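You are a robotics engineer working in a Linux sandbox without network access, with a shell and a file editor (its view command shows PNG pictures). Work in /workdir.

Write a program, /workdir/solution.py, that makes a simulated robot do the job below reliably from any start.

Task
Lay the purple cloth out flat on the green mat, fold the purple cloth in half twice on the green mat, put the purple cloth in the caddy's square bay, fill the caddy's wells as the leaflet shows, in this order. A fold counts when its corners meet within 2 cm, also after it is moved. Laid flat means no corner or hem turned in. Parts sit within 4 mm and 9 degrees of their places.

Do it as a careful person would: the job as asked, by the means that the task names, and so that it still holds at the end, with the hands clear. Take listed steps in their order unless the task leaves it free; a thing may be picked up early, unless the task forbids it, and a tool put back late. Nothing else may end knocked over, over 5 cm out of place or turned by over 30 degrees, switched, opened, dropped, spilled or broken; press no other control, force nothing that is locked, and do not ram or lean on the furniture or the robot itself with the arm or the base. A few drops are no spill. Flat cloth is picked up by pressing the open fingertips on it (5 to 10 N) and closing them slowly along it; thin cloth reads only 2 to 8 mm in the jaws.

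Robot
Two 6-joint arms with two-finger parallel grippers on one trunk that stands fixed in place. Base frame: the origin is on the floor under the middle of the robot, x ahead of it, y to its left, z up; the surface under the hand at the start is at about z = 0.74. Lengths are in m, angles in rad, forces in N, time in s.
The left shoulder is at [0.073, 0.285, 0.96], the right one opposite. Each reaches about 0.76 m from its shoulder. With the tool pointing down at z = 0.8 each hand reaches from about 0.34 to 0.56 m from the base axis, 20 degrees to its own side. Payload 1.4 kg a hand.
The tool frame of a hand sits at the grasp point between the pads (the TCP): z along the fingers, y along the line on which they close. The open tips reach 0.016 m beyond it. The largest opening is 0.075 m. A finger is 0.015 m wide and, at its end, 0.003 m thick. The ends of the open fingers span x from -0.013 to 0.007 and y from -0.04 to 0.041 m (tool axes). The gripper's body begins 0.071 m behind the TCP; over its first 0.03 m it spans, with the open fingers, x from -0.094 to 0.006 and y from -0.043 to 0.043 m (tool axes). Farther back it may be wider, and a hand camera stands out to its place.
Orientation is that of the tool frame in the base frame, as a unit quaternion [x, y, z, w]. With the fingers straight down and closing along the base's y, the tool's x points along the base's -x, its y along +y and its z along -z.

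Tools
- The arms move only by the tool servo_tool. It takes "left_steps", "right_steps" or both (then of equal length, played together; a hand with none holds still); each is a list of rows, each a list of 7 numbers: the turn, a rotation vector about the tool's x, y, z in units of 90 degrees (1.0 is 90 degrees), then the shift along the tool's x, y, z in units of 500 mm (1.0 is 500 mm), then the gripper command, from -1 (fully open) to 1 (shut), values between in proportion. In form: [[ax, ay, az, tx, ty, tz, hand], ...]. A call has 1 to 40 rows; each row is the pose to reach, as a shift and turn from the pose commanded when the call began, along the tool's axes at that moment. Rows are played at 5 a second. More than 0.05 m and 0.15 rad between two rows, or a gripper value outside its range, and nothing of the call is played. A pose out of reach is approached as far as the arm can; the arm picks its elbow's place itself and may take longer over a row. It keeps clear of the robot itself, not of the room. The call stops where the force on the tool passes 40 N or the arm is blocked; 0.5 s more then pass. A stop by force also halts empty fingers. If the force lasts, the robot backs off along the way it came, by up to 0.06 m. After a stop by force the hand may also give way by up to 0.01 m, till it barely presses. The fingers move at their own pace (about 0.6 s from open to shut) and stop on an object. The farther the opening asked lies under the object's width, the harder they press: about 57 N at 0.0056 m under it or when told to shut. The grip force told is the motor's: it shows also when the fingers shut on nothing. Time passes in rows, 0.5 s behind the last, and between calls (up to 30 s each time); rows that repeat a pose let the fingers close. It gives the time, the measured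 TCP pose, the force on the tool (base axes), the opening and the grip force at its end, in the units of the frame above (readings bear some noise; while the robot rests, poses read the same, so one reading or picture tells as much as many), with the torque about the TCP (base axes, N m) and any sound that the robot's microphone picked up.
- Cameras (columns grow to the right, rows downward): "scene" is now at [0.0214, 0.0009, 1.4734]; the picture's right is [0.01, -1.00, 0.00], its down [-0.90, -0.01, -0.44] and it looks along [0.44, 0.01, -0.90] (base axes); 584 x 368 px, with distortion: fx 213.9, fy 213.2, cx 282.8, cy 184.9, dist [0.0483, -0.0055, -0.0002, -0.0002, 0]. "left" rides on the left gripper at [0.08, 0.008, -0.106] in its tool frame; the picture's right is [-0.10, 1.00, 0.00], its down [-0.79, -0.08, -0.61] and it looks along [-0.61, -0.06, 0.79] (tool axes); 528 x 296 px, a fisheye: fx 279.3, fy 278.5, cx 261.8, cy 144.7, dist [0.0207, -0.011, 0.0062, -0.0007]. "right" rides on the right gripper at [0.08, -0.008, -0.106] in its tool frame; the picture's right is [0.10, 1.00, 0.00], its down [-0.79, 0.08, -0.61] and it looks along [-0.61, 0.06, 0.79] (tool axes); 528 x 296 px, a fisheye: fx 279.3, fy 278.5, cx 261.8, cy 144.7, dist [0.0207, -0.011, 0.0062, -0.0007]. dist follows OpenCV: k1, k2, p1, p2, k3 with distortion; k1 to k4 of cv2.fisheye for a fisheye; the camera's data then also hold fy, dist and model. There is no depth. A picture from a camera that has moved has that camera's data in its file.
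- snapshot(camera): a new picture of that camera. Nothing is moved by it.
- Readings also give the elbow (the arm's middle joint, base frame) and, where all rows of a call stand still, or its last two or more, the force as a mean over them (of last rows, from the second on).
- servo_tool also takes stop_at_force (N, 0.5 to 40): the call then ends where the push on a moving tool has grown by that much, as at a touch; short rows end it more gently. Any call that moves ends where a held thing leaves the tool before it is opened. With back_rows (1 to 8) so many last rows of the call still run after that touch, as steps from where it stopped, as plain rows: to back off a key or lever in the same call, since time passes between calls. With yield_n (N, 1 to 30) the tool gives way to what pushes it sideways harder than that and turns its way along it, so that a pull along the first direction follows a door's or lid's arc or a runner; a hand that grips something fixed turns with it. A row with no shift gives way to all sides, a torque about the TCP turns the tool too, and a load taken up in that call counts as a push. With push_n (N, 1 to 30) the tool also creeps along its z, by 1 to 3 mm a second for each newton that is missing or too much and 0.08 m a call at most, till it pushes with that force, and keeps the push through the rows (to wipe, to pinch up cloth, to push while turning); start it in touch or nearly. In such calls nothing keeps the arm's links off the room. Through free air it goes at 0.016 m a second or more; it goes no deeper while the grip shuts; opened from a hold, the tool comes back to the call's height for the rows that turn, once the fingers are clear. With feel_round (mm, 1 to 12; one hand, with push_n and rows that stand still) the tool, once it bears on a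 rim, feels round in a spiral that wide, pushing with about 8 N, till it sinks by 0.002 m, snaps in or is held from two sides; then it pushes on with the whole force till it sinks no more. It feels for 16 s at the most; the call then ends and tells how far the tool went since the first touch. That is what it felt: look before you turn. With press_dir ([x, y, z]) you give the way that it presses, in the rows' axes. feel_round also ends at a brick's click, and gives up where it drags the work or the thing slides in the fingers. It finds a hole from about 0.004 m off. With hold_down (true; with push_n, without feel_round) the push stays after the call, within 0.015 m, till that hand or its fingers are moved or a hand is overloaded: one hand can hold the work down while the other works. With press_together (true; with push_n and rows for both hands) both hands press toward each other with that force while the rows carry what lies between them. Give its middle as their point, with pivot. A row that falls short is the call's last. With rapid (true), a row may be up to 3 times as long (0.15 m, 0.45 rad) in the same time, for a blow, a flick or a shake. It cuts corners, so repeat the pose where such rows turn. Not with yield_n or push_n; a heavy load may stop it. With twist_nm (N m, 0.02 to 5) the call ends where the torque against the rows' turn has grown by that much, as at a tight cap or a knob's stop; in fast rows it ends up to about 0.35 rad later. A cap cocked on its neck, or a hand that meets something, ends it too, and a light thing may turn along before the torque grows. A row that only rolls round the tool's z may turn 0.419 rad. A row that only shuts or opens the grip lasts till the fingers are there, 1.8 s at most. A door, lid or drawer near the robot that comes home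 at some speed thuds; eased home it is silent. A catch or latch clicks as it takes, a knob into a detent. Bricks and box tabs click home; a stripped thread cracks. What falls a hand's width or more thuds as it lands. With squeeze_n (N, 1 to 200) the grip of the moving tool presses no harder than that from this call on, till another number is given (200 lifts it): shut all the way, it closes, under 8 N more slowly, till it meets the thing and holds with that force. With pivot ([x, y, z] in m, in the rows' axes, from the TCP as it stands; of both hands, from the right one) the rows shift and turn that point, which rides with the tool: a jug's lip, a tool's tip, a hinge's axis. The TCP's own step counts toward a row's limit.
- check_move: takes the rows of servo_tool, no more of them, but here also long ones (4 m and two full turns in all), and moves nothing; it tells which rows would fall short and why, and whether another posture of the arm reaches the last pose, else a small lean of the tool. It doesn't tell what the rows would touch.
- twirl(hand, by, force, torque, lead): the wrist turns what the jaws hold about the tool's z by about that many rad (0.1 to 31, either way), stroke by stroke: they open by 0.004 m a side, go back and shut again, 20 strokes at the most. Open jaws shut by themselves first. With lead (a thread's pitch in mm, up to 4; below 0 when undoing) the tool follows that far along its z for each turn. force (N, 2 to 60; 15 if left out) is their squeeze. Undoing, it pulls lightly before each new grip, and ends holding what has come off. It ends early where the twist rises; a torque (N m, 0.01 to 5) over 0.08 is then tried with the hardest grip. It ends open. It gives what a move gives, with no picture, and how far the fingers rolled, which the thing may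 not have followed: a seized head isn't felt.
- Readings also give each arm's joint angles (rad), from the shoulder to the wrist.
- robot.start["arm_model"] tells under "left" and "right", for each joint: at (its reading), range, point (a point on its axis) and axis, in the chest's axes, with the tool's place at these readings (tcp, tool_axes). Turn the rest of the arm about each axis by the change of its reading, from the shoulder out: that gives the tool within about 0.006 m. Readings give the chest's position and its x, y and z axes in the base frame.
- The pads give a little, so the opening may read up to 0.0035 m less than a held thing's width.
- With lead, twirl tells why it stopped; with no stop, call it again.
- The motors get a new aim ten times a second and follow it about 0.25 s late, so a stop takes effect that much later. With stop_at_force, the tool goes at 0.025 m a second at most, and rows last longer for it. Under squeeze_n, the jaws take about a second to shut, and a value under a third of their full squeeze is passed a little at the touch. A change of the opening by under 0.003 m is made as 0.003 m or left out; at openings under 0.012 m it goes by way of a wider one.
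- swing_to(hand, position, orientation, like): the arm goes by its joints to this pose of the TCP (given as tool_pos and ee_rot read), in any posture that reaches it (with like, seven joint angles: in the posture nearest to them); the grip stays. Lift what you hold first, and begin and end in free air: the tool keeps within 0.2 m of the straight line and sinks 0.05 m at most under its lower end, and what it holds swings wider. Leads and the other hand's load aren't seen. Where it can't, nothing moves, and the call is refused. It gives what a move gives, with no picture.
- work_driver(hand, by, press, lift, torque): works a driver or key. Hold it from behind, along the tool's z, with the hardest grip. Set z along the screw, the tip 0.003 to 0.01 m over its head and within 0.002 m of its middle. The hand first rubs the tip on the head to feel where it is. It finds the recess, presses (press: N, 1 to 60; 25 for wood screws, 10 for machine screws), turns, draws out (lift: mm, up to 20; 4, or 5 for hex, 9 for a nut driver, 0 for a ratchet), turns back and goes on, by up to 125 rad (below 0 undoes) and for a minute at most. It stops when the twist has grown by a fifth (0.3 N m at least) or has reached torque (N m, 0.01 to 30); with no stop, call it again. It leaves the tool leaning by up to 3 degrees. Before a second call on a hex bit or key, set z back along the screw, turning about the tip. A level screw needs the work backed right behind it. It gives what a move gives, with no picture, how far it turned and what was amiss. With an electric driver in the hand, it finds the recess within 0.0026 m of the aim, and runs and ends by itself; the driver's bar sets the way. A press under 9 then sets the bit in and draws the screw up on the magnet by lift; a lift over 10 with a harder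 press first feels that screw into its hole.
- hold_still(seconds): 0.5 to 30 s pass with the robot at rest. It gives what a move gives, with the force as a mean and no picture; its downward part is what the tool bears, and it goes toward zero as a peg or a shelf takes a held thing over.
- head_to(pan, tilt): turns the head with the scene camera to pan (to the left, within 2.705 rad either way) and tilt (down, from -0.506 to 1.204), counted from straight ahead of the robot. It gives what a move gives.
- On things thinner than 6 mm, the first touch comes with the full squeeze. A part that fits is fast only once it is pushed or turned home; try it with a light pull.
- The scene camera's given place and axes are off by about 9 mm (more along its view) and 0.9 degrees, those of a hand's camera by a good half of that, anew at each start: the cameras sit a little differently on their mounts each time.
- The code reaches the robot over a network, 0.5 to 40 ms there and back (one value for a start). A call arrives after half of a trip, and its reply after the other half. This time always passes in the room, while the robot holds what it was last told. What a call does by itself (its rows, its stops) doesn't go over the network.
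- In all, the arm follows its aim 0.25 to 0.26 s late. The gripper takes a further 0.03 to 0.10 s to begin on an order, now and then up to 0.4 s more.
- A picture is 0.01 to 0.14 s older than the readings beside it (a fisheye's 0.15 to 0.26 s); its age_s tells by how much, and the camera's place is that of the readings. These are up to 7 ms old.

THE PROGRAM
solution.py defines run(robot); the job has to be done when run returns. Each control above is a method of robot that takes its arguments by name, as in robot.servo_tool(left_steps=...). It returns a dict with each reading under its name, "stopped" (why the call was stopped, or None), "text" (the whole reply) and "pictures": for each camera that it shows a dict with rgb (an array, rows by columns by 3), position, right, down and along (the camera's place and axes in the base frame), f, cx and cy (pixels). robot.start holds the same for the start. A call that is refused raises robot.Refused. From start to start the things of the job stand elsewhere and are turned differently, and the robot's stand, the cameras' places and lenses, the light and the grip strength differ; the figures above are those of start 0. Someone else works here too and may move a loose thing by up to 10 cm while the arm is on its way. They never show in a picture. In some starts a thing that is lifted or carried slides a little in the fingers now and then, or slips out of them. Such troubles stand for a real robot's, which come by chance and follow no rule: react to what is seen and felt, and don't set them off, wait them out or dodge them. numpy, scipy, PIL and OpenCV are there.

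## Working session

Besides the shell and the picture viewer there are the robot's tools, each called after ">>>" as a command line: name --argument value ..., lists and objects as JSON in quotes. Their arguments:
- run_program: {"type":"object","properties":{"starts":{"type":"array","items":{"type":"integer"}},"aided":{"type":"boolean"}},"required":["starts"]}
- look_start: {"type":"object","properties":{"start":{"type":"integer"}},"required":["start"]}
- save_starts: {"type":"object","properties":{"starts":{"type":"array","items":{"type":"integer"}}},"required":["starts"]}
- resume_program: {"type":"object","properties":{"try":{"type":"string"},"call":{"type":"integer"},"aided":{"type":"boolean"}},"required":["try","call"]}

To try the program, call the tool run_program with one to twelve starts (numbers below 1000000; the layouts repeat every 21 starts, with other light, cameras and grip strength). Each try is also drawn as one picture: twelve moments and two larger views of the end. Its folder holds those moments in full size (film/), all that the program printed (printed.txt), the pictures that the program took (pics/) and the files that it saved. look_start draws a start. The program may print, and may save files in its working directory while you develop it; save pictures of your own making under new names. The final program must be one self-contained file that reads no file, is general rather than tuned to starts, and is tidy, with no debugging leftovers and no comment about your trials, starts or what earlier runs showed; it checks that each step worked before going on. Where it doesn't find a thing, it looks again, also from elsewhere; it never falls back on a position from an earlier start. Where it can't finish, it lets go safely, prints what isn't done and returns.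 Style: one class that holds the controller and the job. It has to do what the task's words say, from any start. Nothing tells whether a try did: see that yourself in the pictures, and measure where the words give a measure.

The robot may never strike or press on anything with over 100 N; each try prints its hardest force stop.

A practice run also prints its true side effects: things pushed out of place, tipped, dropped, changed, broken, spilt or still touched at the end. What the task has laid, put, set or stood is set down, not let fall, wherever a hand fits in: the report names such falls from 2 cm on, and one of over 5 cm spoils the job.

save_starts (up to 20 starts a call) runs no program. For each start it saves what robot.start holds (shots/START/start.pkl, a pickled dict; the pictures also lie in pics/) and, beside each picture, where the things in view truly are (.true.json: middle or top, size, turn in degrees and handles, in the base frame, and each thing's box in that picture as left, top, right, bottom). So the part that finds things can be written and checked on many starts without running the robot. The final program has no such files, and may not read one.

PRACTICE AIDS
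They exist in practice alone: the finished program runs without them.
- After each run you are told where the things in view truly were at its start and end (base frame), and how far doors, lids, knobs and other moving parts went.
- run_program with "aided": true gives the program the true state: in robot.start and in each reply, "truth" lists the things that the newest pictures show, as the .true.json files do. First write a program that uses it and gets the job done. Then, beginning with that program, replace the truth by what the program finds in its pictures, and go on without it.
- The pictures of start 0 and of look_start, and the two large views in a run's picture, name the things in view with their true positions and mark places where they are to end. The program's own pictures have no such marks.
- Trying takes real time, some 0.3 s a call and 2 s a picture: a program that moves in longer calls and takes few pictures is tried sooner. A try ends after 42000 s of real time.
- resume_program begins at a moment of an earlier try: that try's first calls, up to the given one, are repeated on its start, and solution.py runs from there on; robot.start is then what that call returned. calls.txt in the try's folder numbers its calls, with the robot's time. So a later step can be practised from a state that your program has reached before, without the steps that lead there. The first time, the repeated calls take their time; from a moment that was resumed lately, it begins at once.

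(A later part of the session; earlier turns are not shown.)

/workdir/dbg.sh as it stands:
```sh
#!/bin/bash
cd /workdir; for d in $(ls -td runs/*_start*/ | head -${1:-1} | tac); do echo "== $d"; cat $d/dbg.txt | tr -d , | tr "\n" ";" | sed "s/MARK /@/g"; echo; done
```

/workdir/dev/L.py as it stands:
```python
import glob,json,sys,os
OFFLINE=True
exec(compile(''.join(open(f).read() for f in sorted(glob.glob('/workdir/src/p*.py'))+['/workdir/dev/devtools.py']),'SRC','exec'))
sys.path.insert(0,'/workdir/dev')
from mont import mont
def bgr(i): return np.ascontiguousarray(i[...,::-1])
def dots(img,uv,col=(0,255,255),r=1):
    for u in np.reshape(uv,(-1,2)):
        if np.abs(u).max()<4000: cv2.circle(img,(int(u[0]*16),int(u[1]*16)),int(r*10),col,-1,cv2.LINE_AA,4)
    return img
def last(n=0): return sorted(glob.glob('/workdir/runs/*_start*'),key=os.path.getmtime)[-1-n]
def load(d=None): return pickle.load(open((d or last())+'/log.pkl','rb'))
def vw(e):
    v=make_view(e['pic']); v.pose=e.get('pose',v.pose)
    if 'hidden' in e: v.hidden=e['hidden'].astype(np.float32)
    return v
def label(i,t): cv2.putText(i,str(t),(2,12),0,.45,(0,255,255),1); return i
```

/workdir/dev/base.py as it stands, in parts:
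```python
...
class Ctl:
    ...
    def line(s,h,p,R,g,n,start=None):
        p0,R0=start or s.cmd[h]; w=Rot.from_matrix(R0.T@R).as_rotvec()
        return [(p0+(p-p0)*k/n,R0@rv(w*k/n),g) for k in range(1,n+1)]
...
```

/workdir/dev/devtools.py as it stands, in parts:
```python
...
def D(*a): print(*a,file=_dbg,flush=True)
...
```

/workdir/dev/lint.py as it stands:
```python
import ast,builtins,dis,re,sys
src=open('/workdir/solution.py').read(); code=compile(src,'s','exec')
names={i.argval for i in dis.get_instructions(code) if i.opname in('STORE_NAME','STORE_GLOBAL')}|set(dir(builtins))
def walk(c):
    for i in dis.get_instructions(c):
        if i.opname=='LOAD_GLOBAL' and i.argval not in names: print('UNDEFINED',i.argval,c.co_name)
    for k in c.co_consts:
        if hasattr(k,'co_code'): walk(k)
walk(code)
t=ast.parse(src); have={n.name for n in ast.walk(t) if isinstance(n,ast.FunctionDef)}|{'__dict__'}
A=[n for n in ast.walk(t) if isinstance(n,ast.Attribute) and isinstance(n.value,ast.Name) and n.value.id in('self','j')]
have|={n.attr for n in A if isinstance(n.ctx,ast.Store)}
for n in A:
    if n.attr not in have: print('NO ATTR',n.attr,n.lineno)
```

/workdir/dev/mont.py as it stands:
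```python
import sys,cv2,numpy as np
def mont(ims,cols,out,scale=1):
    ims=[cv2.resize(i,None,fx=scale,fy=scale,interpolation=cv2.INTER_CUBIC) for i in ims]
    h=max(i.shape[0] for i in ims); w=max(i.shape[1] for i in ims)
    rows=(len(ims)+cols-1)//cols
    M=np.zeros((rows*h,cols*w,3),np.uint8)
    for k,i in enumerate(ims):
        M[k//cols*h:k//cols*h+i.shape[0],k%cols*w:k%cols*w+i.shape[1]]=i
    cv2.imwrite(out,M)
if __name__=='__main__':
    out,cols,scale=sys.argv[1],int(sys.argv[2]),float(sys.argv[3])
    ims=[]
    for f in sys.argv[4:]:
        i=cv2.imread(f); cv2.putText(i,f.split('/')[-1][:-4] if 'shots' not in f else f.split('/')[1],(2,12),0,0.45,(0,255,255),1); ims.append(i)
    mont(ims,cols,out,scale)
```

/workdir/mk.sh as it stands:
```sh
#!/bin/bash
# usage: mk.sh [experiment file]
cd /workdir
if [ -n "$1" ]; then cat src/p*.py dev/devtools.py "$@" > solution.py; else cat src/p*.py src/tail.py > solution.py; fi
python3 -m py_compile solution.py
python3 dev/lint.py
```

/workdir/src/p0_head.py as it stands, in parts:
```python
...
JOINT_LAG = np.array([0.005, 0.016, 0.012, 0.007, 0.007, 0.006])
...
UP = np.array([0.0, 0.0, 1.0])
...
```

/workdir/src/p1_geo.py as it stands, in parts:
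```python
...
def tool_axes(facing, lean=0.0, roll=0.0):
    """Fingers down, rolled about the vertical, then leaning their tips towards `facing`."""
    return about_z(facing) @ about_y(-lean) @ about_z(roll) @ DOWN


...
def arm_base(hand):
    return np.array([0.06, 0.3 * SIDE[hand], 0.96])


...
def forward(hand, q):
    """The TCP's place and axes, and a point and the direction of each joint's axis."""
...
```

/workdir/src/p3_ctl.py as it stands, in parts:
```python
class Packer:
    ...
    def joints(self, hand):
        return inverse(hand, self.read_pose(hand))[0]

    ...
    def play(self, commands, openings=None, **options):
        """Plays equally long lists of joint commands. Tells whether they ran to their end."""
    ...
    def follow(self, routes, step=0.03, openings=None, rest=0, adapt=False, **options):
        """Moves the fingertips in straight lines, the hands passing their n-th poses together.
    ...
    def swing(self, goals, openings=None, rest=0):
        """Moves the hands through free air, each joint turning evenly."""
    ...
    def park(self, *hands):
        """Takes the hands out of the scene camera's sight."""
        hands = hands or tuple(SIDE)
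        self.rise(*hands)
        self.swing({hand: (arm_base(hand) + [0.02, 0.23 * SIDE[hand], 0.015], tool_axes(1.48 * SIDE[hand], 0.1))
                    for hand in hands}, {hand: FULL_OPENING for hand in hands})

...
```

>>> run_program --starts '[4,0,5,11,6,19,22,37]' --aided true

```text
start 4: the program ran to its end; ended at 498 s after 314 calls; force stops 0; side effects: none; picture: runs/066_start4/film.png
truly, at the start (base frame, m): purple cloth middle [0.485, 0.067, 0.749], its own corners [[0.561, -0.01, 0.762], [0.322, 0.151, 0.766], [0.375, 0.129, 0.748], [0.656, 0.061, 0.743]], 43% lying open; green mat top [0.604, 0.336, 0.741], turned -104.0 degrees; caddy's square bay top [0.519, -0.136, 0.745], turned -104.0 degrees; wax tin middle [0.35, -0.135, 0.76], turned 37.0 degrees; chrome paste tin middle [0.296, -0.302, 0.76], turned -45.0 degrees; alloy polish bottle middle [0.336, -0.237, 0.782], turned -118.0 degrees; touch-up paint bottle middle [0.283, -0.121, 0.77], turned 80.0 degrees; visor spray bottle middle [0.225, -0.309, 0.785], turned 80.0 degrees; saddle soap bottle middle [0.289, -0.025, 0.78], turned -131.0 degrees; spoke brush middle [0.202, -0.25, 0.777], turned 137.0 degrees; caddy middle [0.504, -0.195, 0.755], turned -104.0 degrees
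truly, at the end (base frame, m): visor spray bottle middle [0.47, -0.324, 0.81], turned 40.0 degrees; saddle soap bottle middle [0.538, -0.335, 0.785], turned 179.0 degrees

start 0: the program ran to its end; ended at 346 s after 283 calls; force stops 0; side effects: none; picture: runs/066_start0/film.png
truly, at the start (base frame, m): purple cloth middle [0.394, -0.103, 0.749], its own corners [[0.497, -0.137, 0.762], [0.211, -0.103, 0.766], [0.267, -0.099, 0.748], [0.549, -0.03, 0.743]], 43% lying open; green mat top [0.376, 0.191, 0.741], turned -77.0 degrees; caddy's square bay top [0.517, -0.268, 0.745], turned -77.0 degrees; wax tin middle [0.316, -0.39, 0.76], turned 96.0 degrees; chrome paste tin middle [0.383, -0.455, 0.76], turned -109.0 degrees; alloy polish bottle middle [0.378, -0.337, 0.782], turned -143.0 degrees; touch-up paint bottle middle [0.245, -0.412, 0.77], turned -130.0 degrees; visor spray bottle middle [0.303, -0.475, 0.785], turned 6.0 degrees; saddle soap bottle middle [0.279, -0.329, 0.78], turned 141.0 degrees; spoke brush middle [0.241, -0.201, 0.777], turned -31.0 degrees; caddy middle [0.531, -0.327, 0.755], turned -77.0 degrees
truly, at the end (base frame, m): wax tin middle [0.487, -0.404, 0.765], turned 92.0 degrees; chrome paste tin middle [0.547, -0.39, 0.765], turned -88.0 degrees; alloy polish bottle middle [0.604, -0.377, 0.787], turned -144.0 degrees; touch-up paint bottle middle [0.494, -0.465, 0.775], turned -128.0 degrees; visor spray bottle middle [0.579, -0.446, 0.79], turned 27.0 degrees; saddle soap bottle middle [0.624, -0.433, 0.785], turned -159.0 degrees; spoke brush middle [0.535, -0.456, 0.782], turned -115.0 degrees; orange t-shirt middle [0.146, 0.535, 0.778], its own corners (two of the hem, then the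 upper outer ends) [[0.075, 0.517, 0.741], [0.141, 0.547, 0.741], [0.22, 0.455, 0.741], [0.078, 0.604, 0.741]], the middle of its top edge [0.225, 0.543, 0.747], 19% lying open; folded yellow t-shirt middle [0.369, 0.599, 0.771], turned -75.0 degrees; folded blue t-shirt middle [0.382, 0.594, 0.75], turned -78.0 degrees

start 5: the program ran to its end; ended at 468 s after 318 calls; force stops 0; side effects: none; picture: runs/066_start5/film.png
truly, at the start (base frame, m): purple cloth middle [0.496, 0.03, 0.749], its own corners [[0.598, -0.005, 0.762], [0.313, 0.033, 0.766], [0.369, 0.037, 0.748], [0.652, 0.101, 0.743]], 43% lying open; green mat top [0.483, 0.324, 0.741], turned -77.0 degrees; caddy's square bay top [0.617, -0.136, 0.745], turned -77.0 degrees; wax tin middle [0.435, -0.325, 0.76], turned 78.0 degrees; chrome paste tin middle [0.519, -0.397, 0.76], turned 119.0 degrees; alloy polish bottle middle [0.332, -0.085, 0.782], turned -128.0 degrees; touch-up paint bottle middle [0.457, -0.171, 0.77], turned 120.0 degrees; visor spray bottle middle [0.402, -0.161, 0.785], turned -155.0 degrees; saddle soap bottle middle [0.453, -0.089, 0.78], turned -150.0 degrees; spoke brush middle [0.43, -0.229, 0.777], turned -91.0 degrees
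truly, at the end (base frame, m): green mat top [0.483, 0.324, 0.741], turned -77.0 degrees; orange t-shirt middle [0.258, 0.672, 0.778], its own corners (two of the hem, then the upper outer ends) [[0.186, 0.655, 0.741], [0.252, 0.684, 0.741], [0.331, 0.591, 0.741], [0.191, 0.742, 0.741]], the middle of its top edge [0.337, 0.679, 0.747], 19% lying open

start 11: the program ran to its end; ended at 382 s after 279 calls; force stops 0; side effects: none; picture: runs/066_start11/film.png
truly, at the start (base frame, m): purple cloth middle [0.531, -0.209, 0.749], its own corners [[0.628, -0.255, 0.762], [0.349, -0.187, 0.766], [0.405, -0.189, 0.748], [0.693, -0.155, 0.743]], 43% lying open; green mat top [0.549, 0.085, 0.741], turned -83.0 degrees; caddy's square bay top [0.633, -0.387, 0.745], turned -83.0 degrees; wax tin middle [0.412, -0.489, 0.76], turned 68.0 degrees; chrome paste tin middle [0.462, -0.358, 0.76], turned -9.0 degrees; alloy polish bottle middle [0.499, -0.573, 0.782], turned 27.0 degrees; touch-up paint bottle middle [0.444, -0.639, 0.77], turned 32.0 degrees; visor spray bottle middle [0.435, -0.583, 0.785], turned -165.0 degrees; saddle soap bottle middle [0.396, -0.343, 0.78], turned -105.0 degrees; spoke brush middle [0.495, -0.501, 0.777], turned 171.0 degrees
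truly, at the end (base frame, m): purple cloth middle [0.531, -0.209, 0.749], its own corners [[0.628, -0.255, 0.762], [0.349, -0.187, 0.766], [0.405, -0.189, 0.748], [0.693, -0.155, 0.743]], 43% lying open; caddy's square bay top [0.633, -0.387, 0.745], turned -83.0 degrees; wax tin middle [0.591, -0.523, 0.765], turned 74.0 degrees; chrome paste tin middle [0.649, -0.512, 0.765], turned 53.0 degrees; alloy polish bottle middle [0.708, -0.505, 0.787], turned 50.0 degrees; touch-up paint bottle middle [0.589, -0.583, 0.775], turned -7.0 degrees; visor spray bottle middle [0.674, -0.571, 0.79], turned -136.0 degrees; saddle soap bottle middle [0.396, -0.343, 0.78], turned -105.0 degrees; spoke brush middle [0.629, -0.578, 0.782], turned -157.0 degrees; orange t-shirt middle [0.361, 0.454, 0.778], its own corners (two of the hem, then the upper outer ends) [[0.289, 0.446, 0.741], [0.358, 0.467, 0.741], [0.426, 0.366, 0.741], [0.302, 0.531, 0.741]], the middle of its top edge [0.441, 0.453, 0.747], 19% lying open

start 6: the program ran to its end; ended at 497 s after 329 calls; force stops 0; side effects: pk saddle soap bottle on the floor; picture: runs/066_start6/film.png
truly, at the start (base frame, m): purple cloth middle [0.402, -0.211, 0.749], its own corners [[0.491, -0.272, 0.762], [0.225, -0.161, 0.766], [0.281, -0.172, 0.748], [0.571, -0.183, 0.743]], 43% lying open; green mat top [0.465, 0.076, 0.741], turned -92.0 degrees; caddy's square bay top [0.475, -0.403, 0.745], turned -92.0 degrees; wax tin middle [0.285, -0.437, 0.76], turned 117.0 degrees; chrome paste tin middle [0.298, -0.593, 0.76], turned 167.0 degrees; alloy polish bottle middle [0.216, -0.639, 0.782], turned -40.0 degrees; touch-up paint bottle middle [0.237, -0.309, 0.77], turned 69.0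 degrees; visor spray bottle middle [0.25, -0.529, 0.785], turned 114.0 degrees; saddle soap bottle middle [0.312, -0.524, 0.78], turned -96.0 degrees; spoke brush middle [0.217, -0.38, 0.777], turned -76.0 degrees; caddy middle [0.473, -0.464, 0.755], turned -92.0 degrees
truly, at the end (base frame, m): purple cloth middle [0.402, -0.211, 0.749], its own corners [[0.491, -0.272, 0.762], [0.225, -0.161, 0.766], [0.281, -0.172, 0.748], [0.571, -0.183, 0.743]], 43% lying open; caddy's square bay top [0.475, -0.403, 0.745], turned -92.0 degrees; wax tin middle [0.409, -0.528, 0.765], turned 113.0 degrees; chrome paste tin middle [0.471, -0.528, 0.765], turned -167.0 degrees; alloy polish bottle middle [0.53, -0.532, 0.787], turned 1.0 degrees; touch-up paint bottle middle [0.414, -0.587, 0.778], turned -38.0 degrees; visor spray bottle middle [0.484, -0.592, 0.79], turned 139.0 degrees; spoke brush middle [0.521, -0.565, 0.778], turned -112.0 degrees; orange t-shirt middle [0.337, 0.47, 0.778], its own corners (two of the hem, then the upper outer ends) [[0.264, 0.473, 0.741], [0.335, 0.484, 0.741], [0.387, 0.373, 0.741], [0.29, 0.556, 0.741]], the middle of its top edge [0.415, 0.457, 0.747], 19% lying open

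start 19: the program ran to its end; ended at 210 s after 145 calls; force stops 0; side effects: none; picture: runs/066_start19/film.png
truly, at the start (base frame, m): purple cloth middle [0.477, 0.059, 0.749], its own corners [[0.584, 0.065, 0.762], [0.306, -0.009, 0.766], [0.357, 0.016, 0.748], [0.594, 0.184, 0.743]], 43% lying open; green mat top [0.352, 0.326, 0.741], turned -55.0 degrees; caddy's square bay top [0.651, -0.049, 0.745], turned -55.0 degrees; wax tin middle [0.549, -0.165, 0.76], turned -64.0 degrees; chrome paste tin middle [0.569, -0.356, 0.76], turned 127.0 degrees; alloy polish bottle middle [0.506, -0.255, 0.782], turned -2.0 degrees; touch-up paint bottle middle [0.423, -0.13, 0.77], turned 67.0 degrees; visor spray bottle middle [0.578, -0.227, 0.785], turned 84.0 degrees; saddle soap bottle middle [0.474, -0.201, 0.78], turned 53.0 degrees; spoke brush middle [0.474, -0.079, 0.777], turned 132.0 degrees
truly, at the end (base frame, m): green mat top [0.352, 0.326, 0.741], turned -55.0 degrees; chrome paste tin middle [0.569, -0.356, 0.76], turned 127.0 degrees; orange t-shirt middle [0.011, 0.561, 0.778], its own corners (two of the hem, then the upper outer ends) [[-0.048, 0.518, 0.741], [0.002, 0.57, 0.741], [0.11, 0.514, 0.741], [-0.077, 0.6, 0.741]], the middle of its top edge [0.082, 0.598, 0.747], 19% lying open; folded yellow t-shirt middle [0.196, 0.702, 0.771], turned -54.0 degrees; folded blue t-shirt middle [0.209, 0.702, 0.75], turned -56.0 degrees

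start 22: the program ran to its end; ended at 376 s after 281 calls; force stops 0; side effects: none; picture: runs/066_start22/film.png
truly, at the start (base frame, m): purple cloth middle [0.424, -0.207, 0.749], its own corners [[0.522, -0.254, 0.762], [0.242, -0.185, 0.766], [0.299, -0.187, 0.748], [0.587, -0.154, 0.743]], 43% lying open; green mat top [0.443, 0.087, 0.741], turned -84.0 degrees; caddy's square bay top [0.526, -0.386, 0.745], turned -84.0 degrees; wax tin middle [0.265, -0.42, 0.76], turned 27.0 degrees; chrome paste tin middle [0.364, -0.424, 0.76], turned 151.0 degrees; alloy polish bottle middle [0.278, -0.541, 0.782], turned 158.0 degrees; touch-up paint bottle middle [0.348, -0.5, 0.77], turned -160.0 degrees; visor spray bottle middle [0.312, -0.651, 0.785], turned 33.0 degrees; saddle soap bottle middle [0.374, -0.335, 0.78], turned 28.0 degrees; spoke brush middle [0.405, -0.608, 0.777], turned 71.0 degrees; caddy middle [0.532, -0.446, 0.755], turned -84.0 degrees
truly, at the end (base frame, m): purple cloth middle [0.424, -0.207, 0.749], its own corners [[0.522, -0.254, 0.762], [0.242, -0.185, 0.766], [0.299, -0.187, 0.748], [0.587, -0.154, 0.743]], 43% lying open; caddy's square bay top [0.526, -0.386, 0.745], turned -84.0 degrees; wax tin middle [0.479, -0.518, 0.765], turned 47.0 degrees; chrome paste tin middle [0.54, -0.512, 0.765], turned 149.0 degrees; alloy polish bottle middle [0.601, -0.506, 0.787], turned 179.0 degrees; touch-up paint bottle middle [0.469, -0.572, 0.795], turned -179.0 degrees; visor spray bottle middle [0.564, -0.571, 0.79], turned 59.0 degrees; saddle soap bottle middle [0.611, -0.564, 0.785], turned -6.0 degrees; spoke brush middle [0.519, -0.574, 0.782], turned 83.0 degrees; orange t-shirt middle [0.257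, 0.456, 0.778], its own corners (two of the hem, then the upper outer ends) [[0.184, 0.448, 0.741], [0.253, 0.469, 0.741], [0.321, 0.368, 0.741], [0.198, 0.534, 0.741]], the middle of its top edge [0.336, 0.455, 0.747], 19% lying open

start 37: the program ran to its end; ended at 435 s after 329 calls; force stops 0; side effects: none; picture: runs/066_start37/film.png
truly, at the start (base frame, m): purple cloth middle [0.491, -0.181, 0.749], its own corners [[0.589, -0.226, 0.762], [0.309, -0.16, 0.766], [0.366, -0.162, 0.748], [0.654, -0.126, 0.743]], 43% lying open; green mat top [0.507, 0.113, 0.741], turned -83.0 degrees; caddy's square bay top [0.595, -0.358, 0.745], turned -83.0 degrees; wax tin middle [0.443, -0.524, 0.76], turned 32.0 degrees; chrome paste tin middle [0.367, -0.46, 0.76], turned -83.0 degrees; alloy polish bottle middle [0.317, -0.226, 0.782], turned -176.0 degrees; touch-up paint bottle middle [0.448, -0.423, 0.77], turned -144.0 degrees; visor spray bottle middle [0.449, -0.604, 0.785], turned -143.0 degrees; saddle soap bottle middle [0.365, -0.396, 0.78], turned 143.0 degrees; spoke brush middle [0.441, -0.335, 0.777], turned 30.0 degrees
truly, at the end (base frame, m): purple cloth middle [0.491, -0.181, 0.749], its own corners [[0.589, -0.226, 0.762], [0.309, -0.16, 0.766], [0.366, -0.162, 0.748], [0.654, -0.126, 0.743]], 43% lying open; wax tin middle [0.549, -0.491, 0.765], turned 56.0 degrees; chrome paste tin middle [0.614, -0.483, 0.765], turned -109.0 degrees; alloy polish bottle middle [0.669, -0.476, 0.787], turned 134.0 degrees; touch-up paint bottle middle [0.549, -0.551, 0.775], turned -157.0 degrees; visor spray bottle middle [0.644, -0.517, 0.81], turned -119.0 degrees; saddle soap bottle middle [0.686, -0.536, 0.785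], turned 142.0 degrees; spoke brush middle [0.592, -0.547, 0.782], turned 14.0 degrees; orange t-shirt middle [0.317, 0.481, 0.778], its own corners (two of the hem, then the upper outer ends) [[0.245, 0.472, 0.741], [0.314, 0.494, 0.741], [0.382, 0.393, 0.741], [0.258, 0.558, 0.741]], the middle of its top edge [0.397, 0.48, 0.747], 19% lying open
```

```bash
cd /workdir; ./dbg.sh 8 | sed 's/;#/\n#/g; s/-0\b/0/g'
```

```text
== runs/066_start19/
@cal 24 t 35;noplan chrome paste tin;
#wax t q0.32 0.56 (0 2);l0.65 h25;s6(0 -1 -1);s6(1 -1 -2);down(-4 -1 19)F3;!55  r:the arm is stretc;felt(2 -1 1)F0;OK;noplan alloy polish bottle;
#spoke q0.13 0.71 (-2 1);l0.95 h38;s6(-1 -1 -1);s6(0 0 -1);down(2 -2 16)F-2;!94  r:the arm is stretc;felt(4 1 0)F1;OK;
#touch q0.23 0.49 (1 2);l0.75 h26;s4(0 -1 0);s6(-4 -1 1);down(0 1 19)F-1;!129  r:the arm is stretc;felt(5 4 1)F0;OK;noplan saddle soap bottle;noplan visor spray bottle;@end 141 t 207;
== runs/066_start0/
@cal 23 t 33;
#chrom q0.16 0.65 (0 -1);l0.20 h24;s5(0 0 -1);s5(1 0 -1);down(-2 0 0)F0;OK;
#wax t q0.19 0.49 (0 1);l0.20 h23;!70 5r held thing left too;the wax tin slipped out of the fingers;MOVED wax t (5 7 0) 0;
#wax t q0.17 0.51 (1 0);l0.20 h23;s5(3 0 -4);s4(4 -1 -4);down(-4 2 3)F3;OK;MOVED alloy (4 5 0) 0;
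#alloy q0.15 0.40 (0 0);l0.40 h40;s5(0 0 -1);s6(1 -1 0);down(0 0 0)F0;OK;
#spoke q0.22 0.63 (-2 -1);l0.20 h25;s7(2 -1 -1);s6(0 0 -1);down(-2 2 0)F0;OK;
#touch q0.19 0.49 (1 -3);l0.20 h23;s5(1 0 -1);s4(0 1 -1);down(-2 0 0)F1;OK;
#saddl q0.18 0.58 (0 0);l0.50 h36;s4(-2 -1 0);s5(0 0 -1);down(-1 0 20)F0;!238  r:the arm is stretc;felt(4 1 1)F2;OK;
#visor q0.15 0.58 (2 0);l0.35 h24;s5(-5 0 0);s3(-3 -1 0);down(1 1 21)F0;!271  r:the arm can't tak;felt(3 2 -3)F4;OK;@end 279 t 344;
== runs/066_start22/
@cal 23 t 31;
#chrom q0.19 0.68 (-2 1);l0.25 h23;s5(0 -1 -1);s7(1 -1 -1);down(-3 1 -1)F6;OK;
#wax t q0.15 0.72 (-2 0);l0.20 h24;s5(1 -1 -2);s7(2 -2 -3);down(-3 2 1)F2;OK;
#alloy q0.26 0.46 (0 1);l0.45 h41;s5(0 -1 0);s5(2 -2 0);down(1 -1 24)F0;felt(3 -5 -2)F7;OK;
#spoke q0.13 0.58 (0 -1);l0.30 h23;s7(0 -1 -1);s7(0 0 0);down(-2 0 -1)F1;OK;
#touch q0.20 0.57 (-1 1);l0.20 h23;s5(-1 0 0);s5(1 -1 0);down(1 -1 23)F0;felt(4 2 17)F4;s6(1 -1 0)t3;down(-4 4 18)F9;!194  r:the arm can't tak;felt(-3 6 19)F5;s6(2 -2 -1)t6;down(-3 3 18)F7;!203  r:the arm can't tak;felt(-7 9 19)F4;BAD (-11 7 19) 0;
#saddl q0.13 0.67 (0 1);l0.65 h39;s5(-1 1 -2)t3;s5(-2 0 -2);down(-1 0 -1)F1;OK;
#visor q0.18 0.70 (-2 -2);l0.45 h42;s5(-1 -1 0);s6(0 -1 0);down(1 1 19)F1;!269  r:the arm is stretc;felt(3 0 -1)F5;OK;@end 277 t 373;
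== runs/066_start11/
@cal 23 t 31;
#chrom q0.10 0.66 (-2 0);l0.70 h25;s6(0 0 -2);s7(1 0 -1);down(3 -1 24)F4;!50  r:the arm is stretc;felt(-1 -5 20)F1;s7(1 0 -1);down(2 0 17)F0;!62 2r it sank and bears a r:the arm is stretc;felt(47 -32 31)F0;s7(2 0 -3)t6;down(-4 3 13)F1;!71  r:the arm is stretc;felt(-6 0 6)F0;OK;
#wax t q0.10 0.72 (0 1);l0.45 h24;s7(2 -2 -1);s5(1 -1 -3);down(0 2 19)F0;!106  r:the arm is stretc;felt(0 5 10)F7;s5(-3 1 -3);down(5 -2 0)F3;OK;
#alloy q0.18 0.53 (15 -9);l0.95 h73;s6(2 0 -1);s6(3 -2 -2);down(0 3 18)F1;!151  r:the arm is stretc;felt(19 3 26)F2;s7(0 0 -2);down(-3 4 4)F4;OK;
#spoke q0.06 0.65 (10 -2);l0.75 h36;s6(-1 0 -1);s8(0 0 -1);down(1 -2 17)F0;!194  r:the arm is stretc;felt(4 -1 -2)F5;BAD (2 6 -2) 11;
#touch q0.19 0.63 (6 0);l0.55 h25;s6(-1 1 0);s6(-2 1 0);down(0 -1 20)F0;felt(3 -4 -2)F6;OK;noplan saddle soap bottle;
#visor q0.22 0.62 (8 -5);l0.95 h46;s4(-3 0 -1);s5(-1 1 -2);down(2 -3 7)F0;OK;@end 275 t 379;
== runs/066_start5/
@cal 24 t 35;
#chrom q0.13 0.70 (-1 0);the fingers missed the chrome paste tin;MOVED chrom (5 62 0) 0;
#chrom q0.15 0.74 (-1 1);l0.45 h23;s5(-1 0 0);s5(-1 0 -1)t3;down(-2 1 19)F0;!67  r:the arm is stretc;felt(10 4 3)F1;OK;
#wax t q0.13 0.58 (8 2);l0.25 h23;s3(-7 -2 0);s4(0 0 -1);down(0 2 20)F2;felt(-5 -6 19)F6;s6(1 1 -2);down(-13 0 22)F0;felt(-22 -11 17)F6;s5(3 0 -5)t4;down(-40 -5 19)F4;felt(-38 -7 19)F6;BAD (-8 0 -6) 41;
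#alloy q0.16 0.63 (2 0);l0.70 h41;s6(-5 -1 2);s6(-3 -1 1)t3;down(2 0 16)F2;!158  r:the arm is stretc;felt(11 0 -1)F0;OK;
#spoke q0.07 0.64 (0 2);l0.40 h25;s5(0 1 0);s6(0 1 0);down(0 -1 -3)F2;OK;
#touch q0.23 0.65 (2 1);l0.25 h24;s5(-1 -1 0);s6(1 0 -1);down(-1 1 18)F0;!228  r:the arm can't tak;felt(-2 1 -2)F6;OK;
#saddl q0.14 0.66 (2 -1);l0.90 h39;s5(-3 -2 0);s5(-3 -2 0);down(2 0 21)F0;!262  r:the arm is stretc;felt(11 3 21)F0;s5(-4 -3 -1)t4;down(2 0 -3)F0;OK;
#visor q0.13 0.60 (3 7);l0.60 h44;s5(1 2 1);s4(-1 -1 -1);down(2 2 19)F2;!306  r:the arm is stretc;felt(10 3 2)F0;OK;@end 314 t 465;
== runs/066_start37/
@cal 23 t 32;
#chrom q0.13 0.74 (-2 2);l0.50 h24;s6(0 0 -1);s5(0 1 -1);down(1 -1 25)F1;!50  r:the arm is stretc;felt(2 2 0)F7;OK;
#wax t q0.15 0.56 (2 3);l0.30 h24;!70 6r held thing left too;the wax tin slipped out of the fingers;MOVED wax t (-13 4 0) 0;
#wax t q0.14 0.58 (2 3);l0.30 h24;s6(2 0 -2);s5(2 0 -2);down(-3 1 0)F4;OK;
#alloy q0.22 0.58 (1 -2);l0.75 h42;s5(-1 1 0);s4(1 -1 -1)t3;down(2 0 1)F0;OK;
#spoke q0.12 0.66 (5 4);l0.55 h36;s6(0 1 -1);s5(0 1 -1);down(4 -1 20)F1;!168 2r it sank and bears a;felt(34 -11 24)F0;s6(4 -1 -3)t7;down(0 -1 0)F0;OK;
#touch q0.24 0.56 (5 3);l0.40 h24;s7(0 1 -1);s5(1 1 -2);down(-2 1 -1)F1;OK;
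#saddl q0.14 0.52 (2 0);l0.90 h71;s5(7 1 -2);s6(8 -4 -5);down(6 -2 24)F0;!247  r:the arm is stretc;felt(10 -4 22)F0;s6(6 -3 -3);down(4 -1 21)F0;!256  r:the arm is stretc;felt(17 -2 24)F1;s6(4 -2 -2);down(-2 4 6)F2;OK;
#visor q0.15 0.57 (10 3);l0.75 h46;s5(1 0 -3);s4(7 -1 -4);down(2 0 30)F0;!297 2r it sank and bears a r:the arm is stretc;felt(26 -17 22)F-2;s6(7 -1 -5);down(2 -1 21)F2;!307  r:the arm is stretc;felt(14 4 22)F8;s6(6 2 -3);down(4 1 20)F4;felt(10 8 19)F5;BAD (9 24 19) 0;@end 325 t 432;
== runs/066_start4/
@cal 24 t 36;WRONG touch (40 534 0);
#chrom q0.23 0.65 (0 -2);the fingers missed the chrome paste tin;MOVED chrom (-34 82 0) 0;WRONG touch (40 534 0);
#chrom q0.23 0.70 (0 -1);l0.20 h24;s3(-1 0 3);s5(0 0 2);down(-1 0 15)F2;!68 2r it sank and bears a;felt(3 -1 -3)F1;OK;WRONG touch (40 534 0);
#wax t q0.15 0.72 (0 0);l0.20 h24;s5(0 -1 1);s6(1 0 0);down(-2 0 -1)F1;OK;WRONG touch (18 544 0);
#alloy q0.23 0.44 (-2 0);l0.20 h25;s6(-1 0 1);s6(1 -1 2);down(-2 0 15)F2;felt(-2 -1 15)F8;s6(1 0 2);down(1 -4 14)F9;felt(-1 -6 14)F7;s6(4 1 1)t5;down(-2 -1 15)F1;felt(-2 -3 15)F7;BAD (-24 -17 19) 0;WRONG touch (42 542 0);
#spoke q0.39 0.58 (0 2);l0.00 h23;s6(1 0 1);s5(-1 0 1);down(0 0 19)F7;felt(4 -4 16)F7;s6(1 0 1);down(-2 0 16)F6;felt(-4 2 17)F7;s7(4 0 0)t5;down(-3 1 15)F4;felt(-9 5 16)F4;BAD (23 -3 16) 90;WRONG touch (42 542 0);noplan touch-up paint bottle;WRONG touch (24 551 0);
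#saddl q0.28 0.61 (0 3);l0.20 h22;s6(0 0 0);s6(0 0 0);down(-1 -1 2)F0;OK;WRONG touch (24 551 0);
#visor q0.24 0.57 (0 1);l0.20 h43;s5(-1 1 0);s3(-11 0 -1)t6;down(10 -1 43)F2;felt(22 -3 27)F4;s4(-13 1 -2)t3;down(-5 -1 18)F13;felt(-6 -1 20)F7;s5(-7 0 0)t4;down(-4 0 16)F7;felt(-7 0 17)F2;BAD (-22 -2 19) 0;@end 310 t 495;
== runs/066_start6/
@cal 23 t 32;
#chrom q0.20 0.66 (0 -1);l0.20 h23;s6(0 0 -1);s6(1 0 -1);down(-2 2 0)F0;OK;
#wax t q0.19 0.64 (0 0);l0.20 h23;s5(1 -1 -2)t3;s5(1 -1 -3);down(3 -1 20)F2;felt(2 -3 19)F6;s7(1 -1 -3)t3;down(-1 1 1)F12;OK;
#alloy q0.25 0.47 (-2 0);l0.30 h24;s6(0 0 0);s6(1 -1 -1);down(-2 0 17)F1;!124 2r it sank and bears a;felt(1 -1 0)F0;OK;
#spoke q0.27 0.64 (0 3);l0.10 h24;s7(-1 0 -1)t3;s6(0 0 0);down(2 -1 27)F0;felt(0 0 19)F4;s4(2 -1 -2);down(-11 10 24)F5;felt(-17 13 21)F4;s6(3 -2 -3)t6;down(-26 21 22)F5;felt(-32 19 19)F6;BAD (-6 -3 16) 9;
#touch q0.27 0.59 (0 1);l0.05 h23;s7(0 1 -1);s6(3 -6 -1);down(0 0 20)F2;felt(0 2 19)F5;s6(0 -3 -1);down(-4 2 18)F6;felt(-6 3 19)F7;s4(2 -5 -2)t4;down(-1 3 20)F2;!229  r:joint 4 at its en;felt(-3 4 20)F4;BAD (-10 2 18) 6;
#saddl q0.19 0.65 (-3 -3);l0.40 h38;s6(-1 1 0);s5(-9 1 -5)t13;down(8 -2 33)F-1;felt(19 -10 20)F8;s4(-10 3 -6)t15;down(6 -4 32)F0;!274 2r it sank and bears a;felt(26 -19 23)F2;s5(-13 3 -6)t16;down(6 -4 33)F-1;felt(16 -7 18)F10;BAD (-6 -2 15) 56;
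#visor q0.15 0.59 (-2 -2);l0.25 h23;s4(-2 0 -2);s5(-1 -1 0);down(-1 -1 -1)F1;OK;@end 325 t 494;
```

```bash
cd /workdir; cat > dev/e41.py <<'E'
def experiment(j):
    j.park(); h='right'; out=[]
    for r,lean in((.42,.2),(.6,.65)):
        P=(arm_base(h)*[1,1,0]+[r*.9,-r*.43,.89],tool_axes(-.45,lean)); j.swing({h:(P[0]+.02*UP,P[1])}); j.follow({h:[P]},.01); q0=j.joints(h); L=[]
        for u in np.r_[np.arange(0,2,.15),np.arange(2,-2,-.15),np.arange(-2,2,.3),2,2,2,-2,-2,2,2]:
            j.play({h:[q0+u*JOINT_LAG]}); L.append(np.r_[j.command[h]-q0,j.joints(h)-q0,np.delete(j.reply[h+'_joint angles'],2)])
        out.append(np.array(L))
    pickle.dump(out,open('lag.pkl','wb')); D(j.reply['text']); D(j.reply['right_tool_pos'],j.reply['right_ee_rot'])
E
./mk.sh dev/cl.py dev/e41.py
```

```text
NO ATTR note 1539
NO ATTR note 1542
```

>>> run_program --starts '[5]' --aided true

```text
start 5: the program ran to its end; ended at 105 s after 135 calls; force stops 0; side effects: none; picture: runs/067_start5/film.png
truly, at the start (base frame, m): purple cloth middle [0.496, 0.03, 0.749], its own corners [[0.598, -0.005, 0.762], [0.313, 0.033, 0.766], [0.369, 0.037, 0.748], [0.652, 0.101, 0.743]], 43% lying open; green mat top [0.483, 0.324, 0.741], turned -77.0 degrees; caddy's square bay top [0.617, -0.136, 0.745], turned -77.0 degrees; wax tin middle [0.435, -0.325, 0.76], turned 78.0 degrees; chrome paste tin middle [0.519, -0.397, 0.76], turned 119.0 degrees; alloy polish bottle middle [0.332, -0.085, 0.782], turned -128.0 degrees; touch-up paint bottle middle [0.457, -0.171, 0.77], turned 120.0 degrees; visor spray bottle middle [0.402, -0.161, 0.785], turned -155.0 degrees; saddle soap bottle middle [0.453, -0.089, 0.78], turned -150.0 degrees; spoke brush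 middle [0.43, -0.229, 0.777], turned -91.0 degrees
truly, at the end (base frame, m): green mat top [0.483, 0.324, 0.741], turned -77.0 degrees; chrome paste tin middle [0.519, -0.397, 0.76], turned 119.0 degrees; orange t-shirt middle [0.258, 0.672, 0.778], its own corners (two of the hem, then the upper outer ends) [[0.186, 0.655, 0.741], [0.252, 0.684, 0.741], [0.331, 0.591, 0.741], [0.191, 0.742, 0.741]], the middle of its top edge [0.337, 0.679, 0.747], 19% lying open; caddy middle [0.63, -0.196, 0.755], turned -77.0 degrees
```

```bash
cd /workdir; ./dbg.sh 1; cd dev; cat > t26.py <<'E'
from L import *
out=pickle.load(open(last()+'/lag.pkl','rb')); ims=[]
for L in out:
    for k in range(6):
        im=np.full((250,250,3),255,np.uint8); s=55/JOINT_LAG[k]; P=np.c_[125+L[:,k]*s,125-L[:,6+k]*s]
        for u in(-1,0,1): cv2.line(im,(125+55*u-125,250),(125+55*u+125,0),(200,200,200))
        cv2.polylines(im,[P.astype(np.int32)],False,(255,150,150)); dots(im,P,(0,0,0),3); dots(im,P[-7:],(0,0,255),3); ims.append(im)
mont(ims,6,'/workdir/view/a.png',1)
E
python3 t26.py
```

```text
== runs/067_start5/
t: 102.6;left_tool_pos: [0.0784 0.5278 0.9915];left_ee_rot: [-0.674 0.737 0.039 0.035];left_force: [0.1 2.0 1.0];left_mean force: [0.29 1.75 0.67];left_wrist_torque: [-0.01 0.01 -0.02];left_gripper_width: 0.075;left_finger_force: 0.1;left_joint angles: [-1.482 -0.093 0.0 1.857 1.276 1.581 -0.002];left_elbow: [0.06 0.296 1.2228];right_tool_pos: [0.585 -0.5491 0.8798];right_ee_rot: [0.214 0.932 -0.072 0.284];right_force: [-1.4 0.7 0.2];right_mean force: [-0.91 0.13 0.34];right_wrist_torque: [-0.01 -0.02 0.04];right_gripper_width: 0.075;right_finger_force: 0.0;right_joint angles: [-0.438 0.93 0.0 0.937 0.682 1.59 0.007];right_elbow: [0.2699 -0.3979 1.1178];right joints allow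 a turn about the tool's z of: [2.094 -2.094];chest position: [-0.0 0.0002 0.9601];chest axes: [[1.0 0.0 0.0] [0.0 1.0 0.0] [0.0 0.0 1.0]];head pan tilt: [0.138 1.115];[0.585 -0.5491 0.8798] [0.214 0.932 -0.072 0.284];@end 131 t 103;
```

View /workdir/view/a.png

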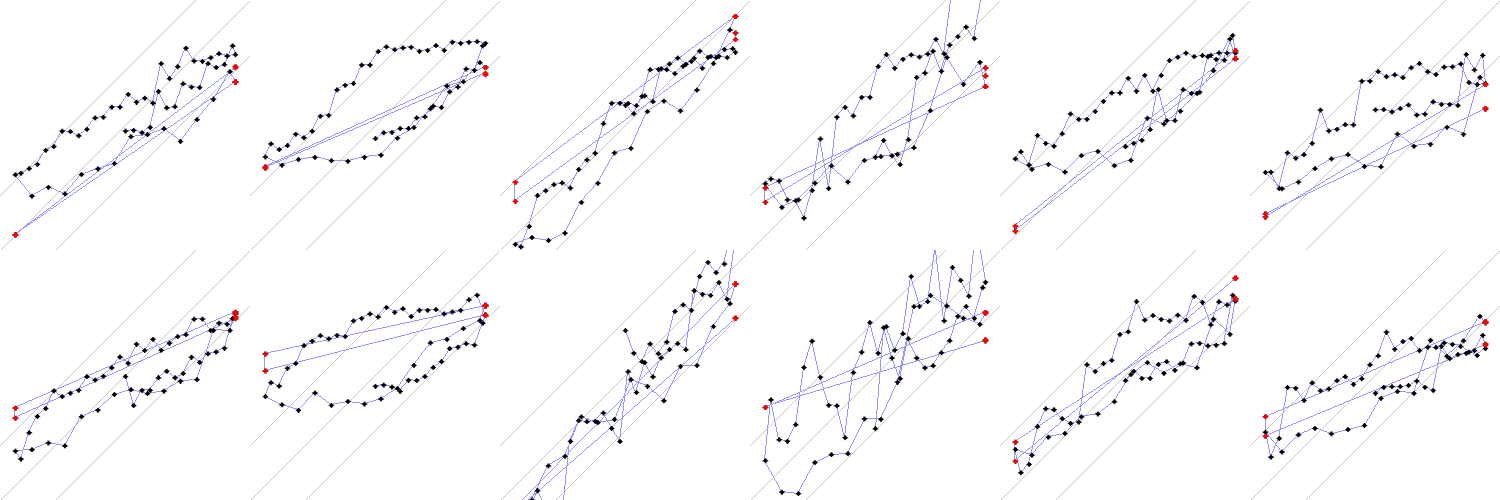

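```bash
cd /workdir/dev; cat > t26.py <<'E'
from L import *
out=pickle.load(open(last()+'/lag.pkl','rb')); ims=[]
for L in out:
    Q=L[:,12:]-(L[:,12:]-L[:,6:12]).mean(0); print((Q-L[:,6:12]).std(0)); q0=(L[:,12:]-Q)[0]
    A=np.array([forward('right',q)[0] for q in L[:,12:]]); B=np.array([forward('right',q+q0)[0] for q in L[:,6:12]]); print('pos diff sd',(A-B).std(0)*1e3); print(np.round(1e3*(B[-7:]-B[-7]),1).tolist(),np.round(1e3*(A[-7:]-A[-7]),1).tolist())
    for k in range(6):
        im=np.full((250,250,3),255,np.uint8); s=55/JOINT_LAG[k]; P=np.c_[125+L[:,k]*s,125-Q[:,k]*s]
        for u in(-1,0,1): cv2.line(im,(125+55*u-125,250),(125+55*u+125,0),(200,200,200))
        cv2.polylines(im,[P.astype(np.int32)],False,(255,150,150)); dots(im,P,(0,0,0),3); dots(im,P[-7:],(0,0,255),3); ims.append(im)
mont(ims,6,'/workdir/view/a.png',1)
E
python3 t26.py
```

```text
[0.0007 0.001  0.0015 0.0015 0.0012 0.0009]
pos diff sd [0.2644 0.2515 0.3167]
[[0.0, 0.0, 0.0], [0.0, 0.0, 0.0], [0.0, 0.0, 0.0], [12.4, -8.9, 20.4], [13.8, -9.7, 21.7], [1.0, -0.2, 1.9], [0.9, -0.1, 1.7]] [[0.0, 0.0, 0.0], [0.0, 0.0, 0.0], [0.0, 0.0, 0.0], [12.0, -9.2, 19.2], [13.3, -9.7, 20.5], [0.3, -0.2, 0.6], [0.8, -0.5, 1.1]]
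[0.0006 0.0014 0.0026 0.0021 0.0013 0.0008]
pos diff sd [0.2087 0.303  0.3793]
[[0.0, 0.0, 0.0], [0.0, 0.1, 0.1], [0.0, 0.1, 0.1], [12.5, -8.6, 26.7], [12.8, -9.0, 29.8], [2.2, -1.9, 4.5], [2.2, -1.8, 4.6]] [[0.0, 0.0, 0.0], [0.0, 0.0, 0.0], [0.0, 0.0, 0.0], [12.4, -8.8, 26.8], [12.6, -8.9, 29.7], [2.2, -1.5, 4.1], [2.2, -1.5, 4.1]]
```

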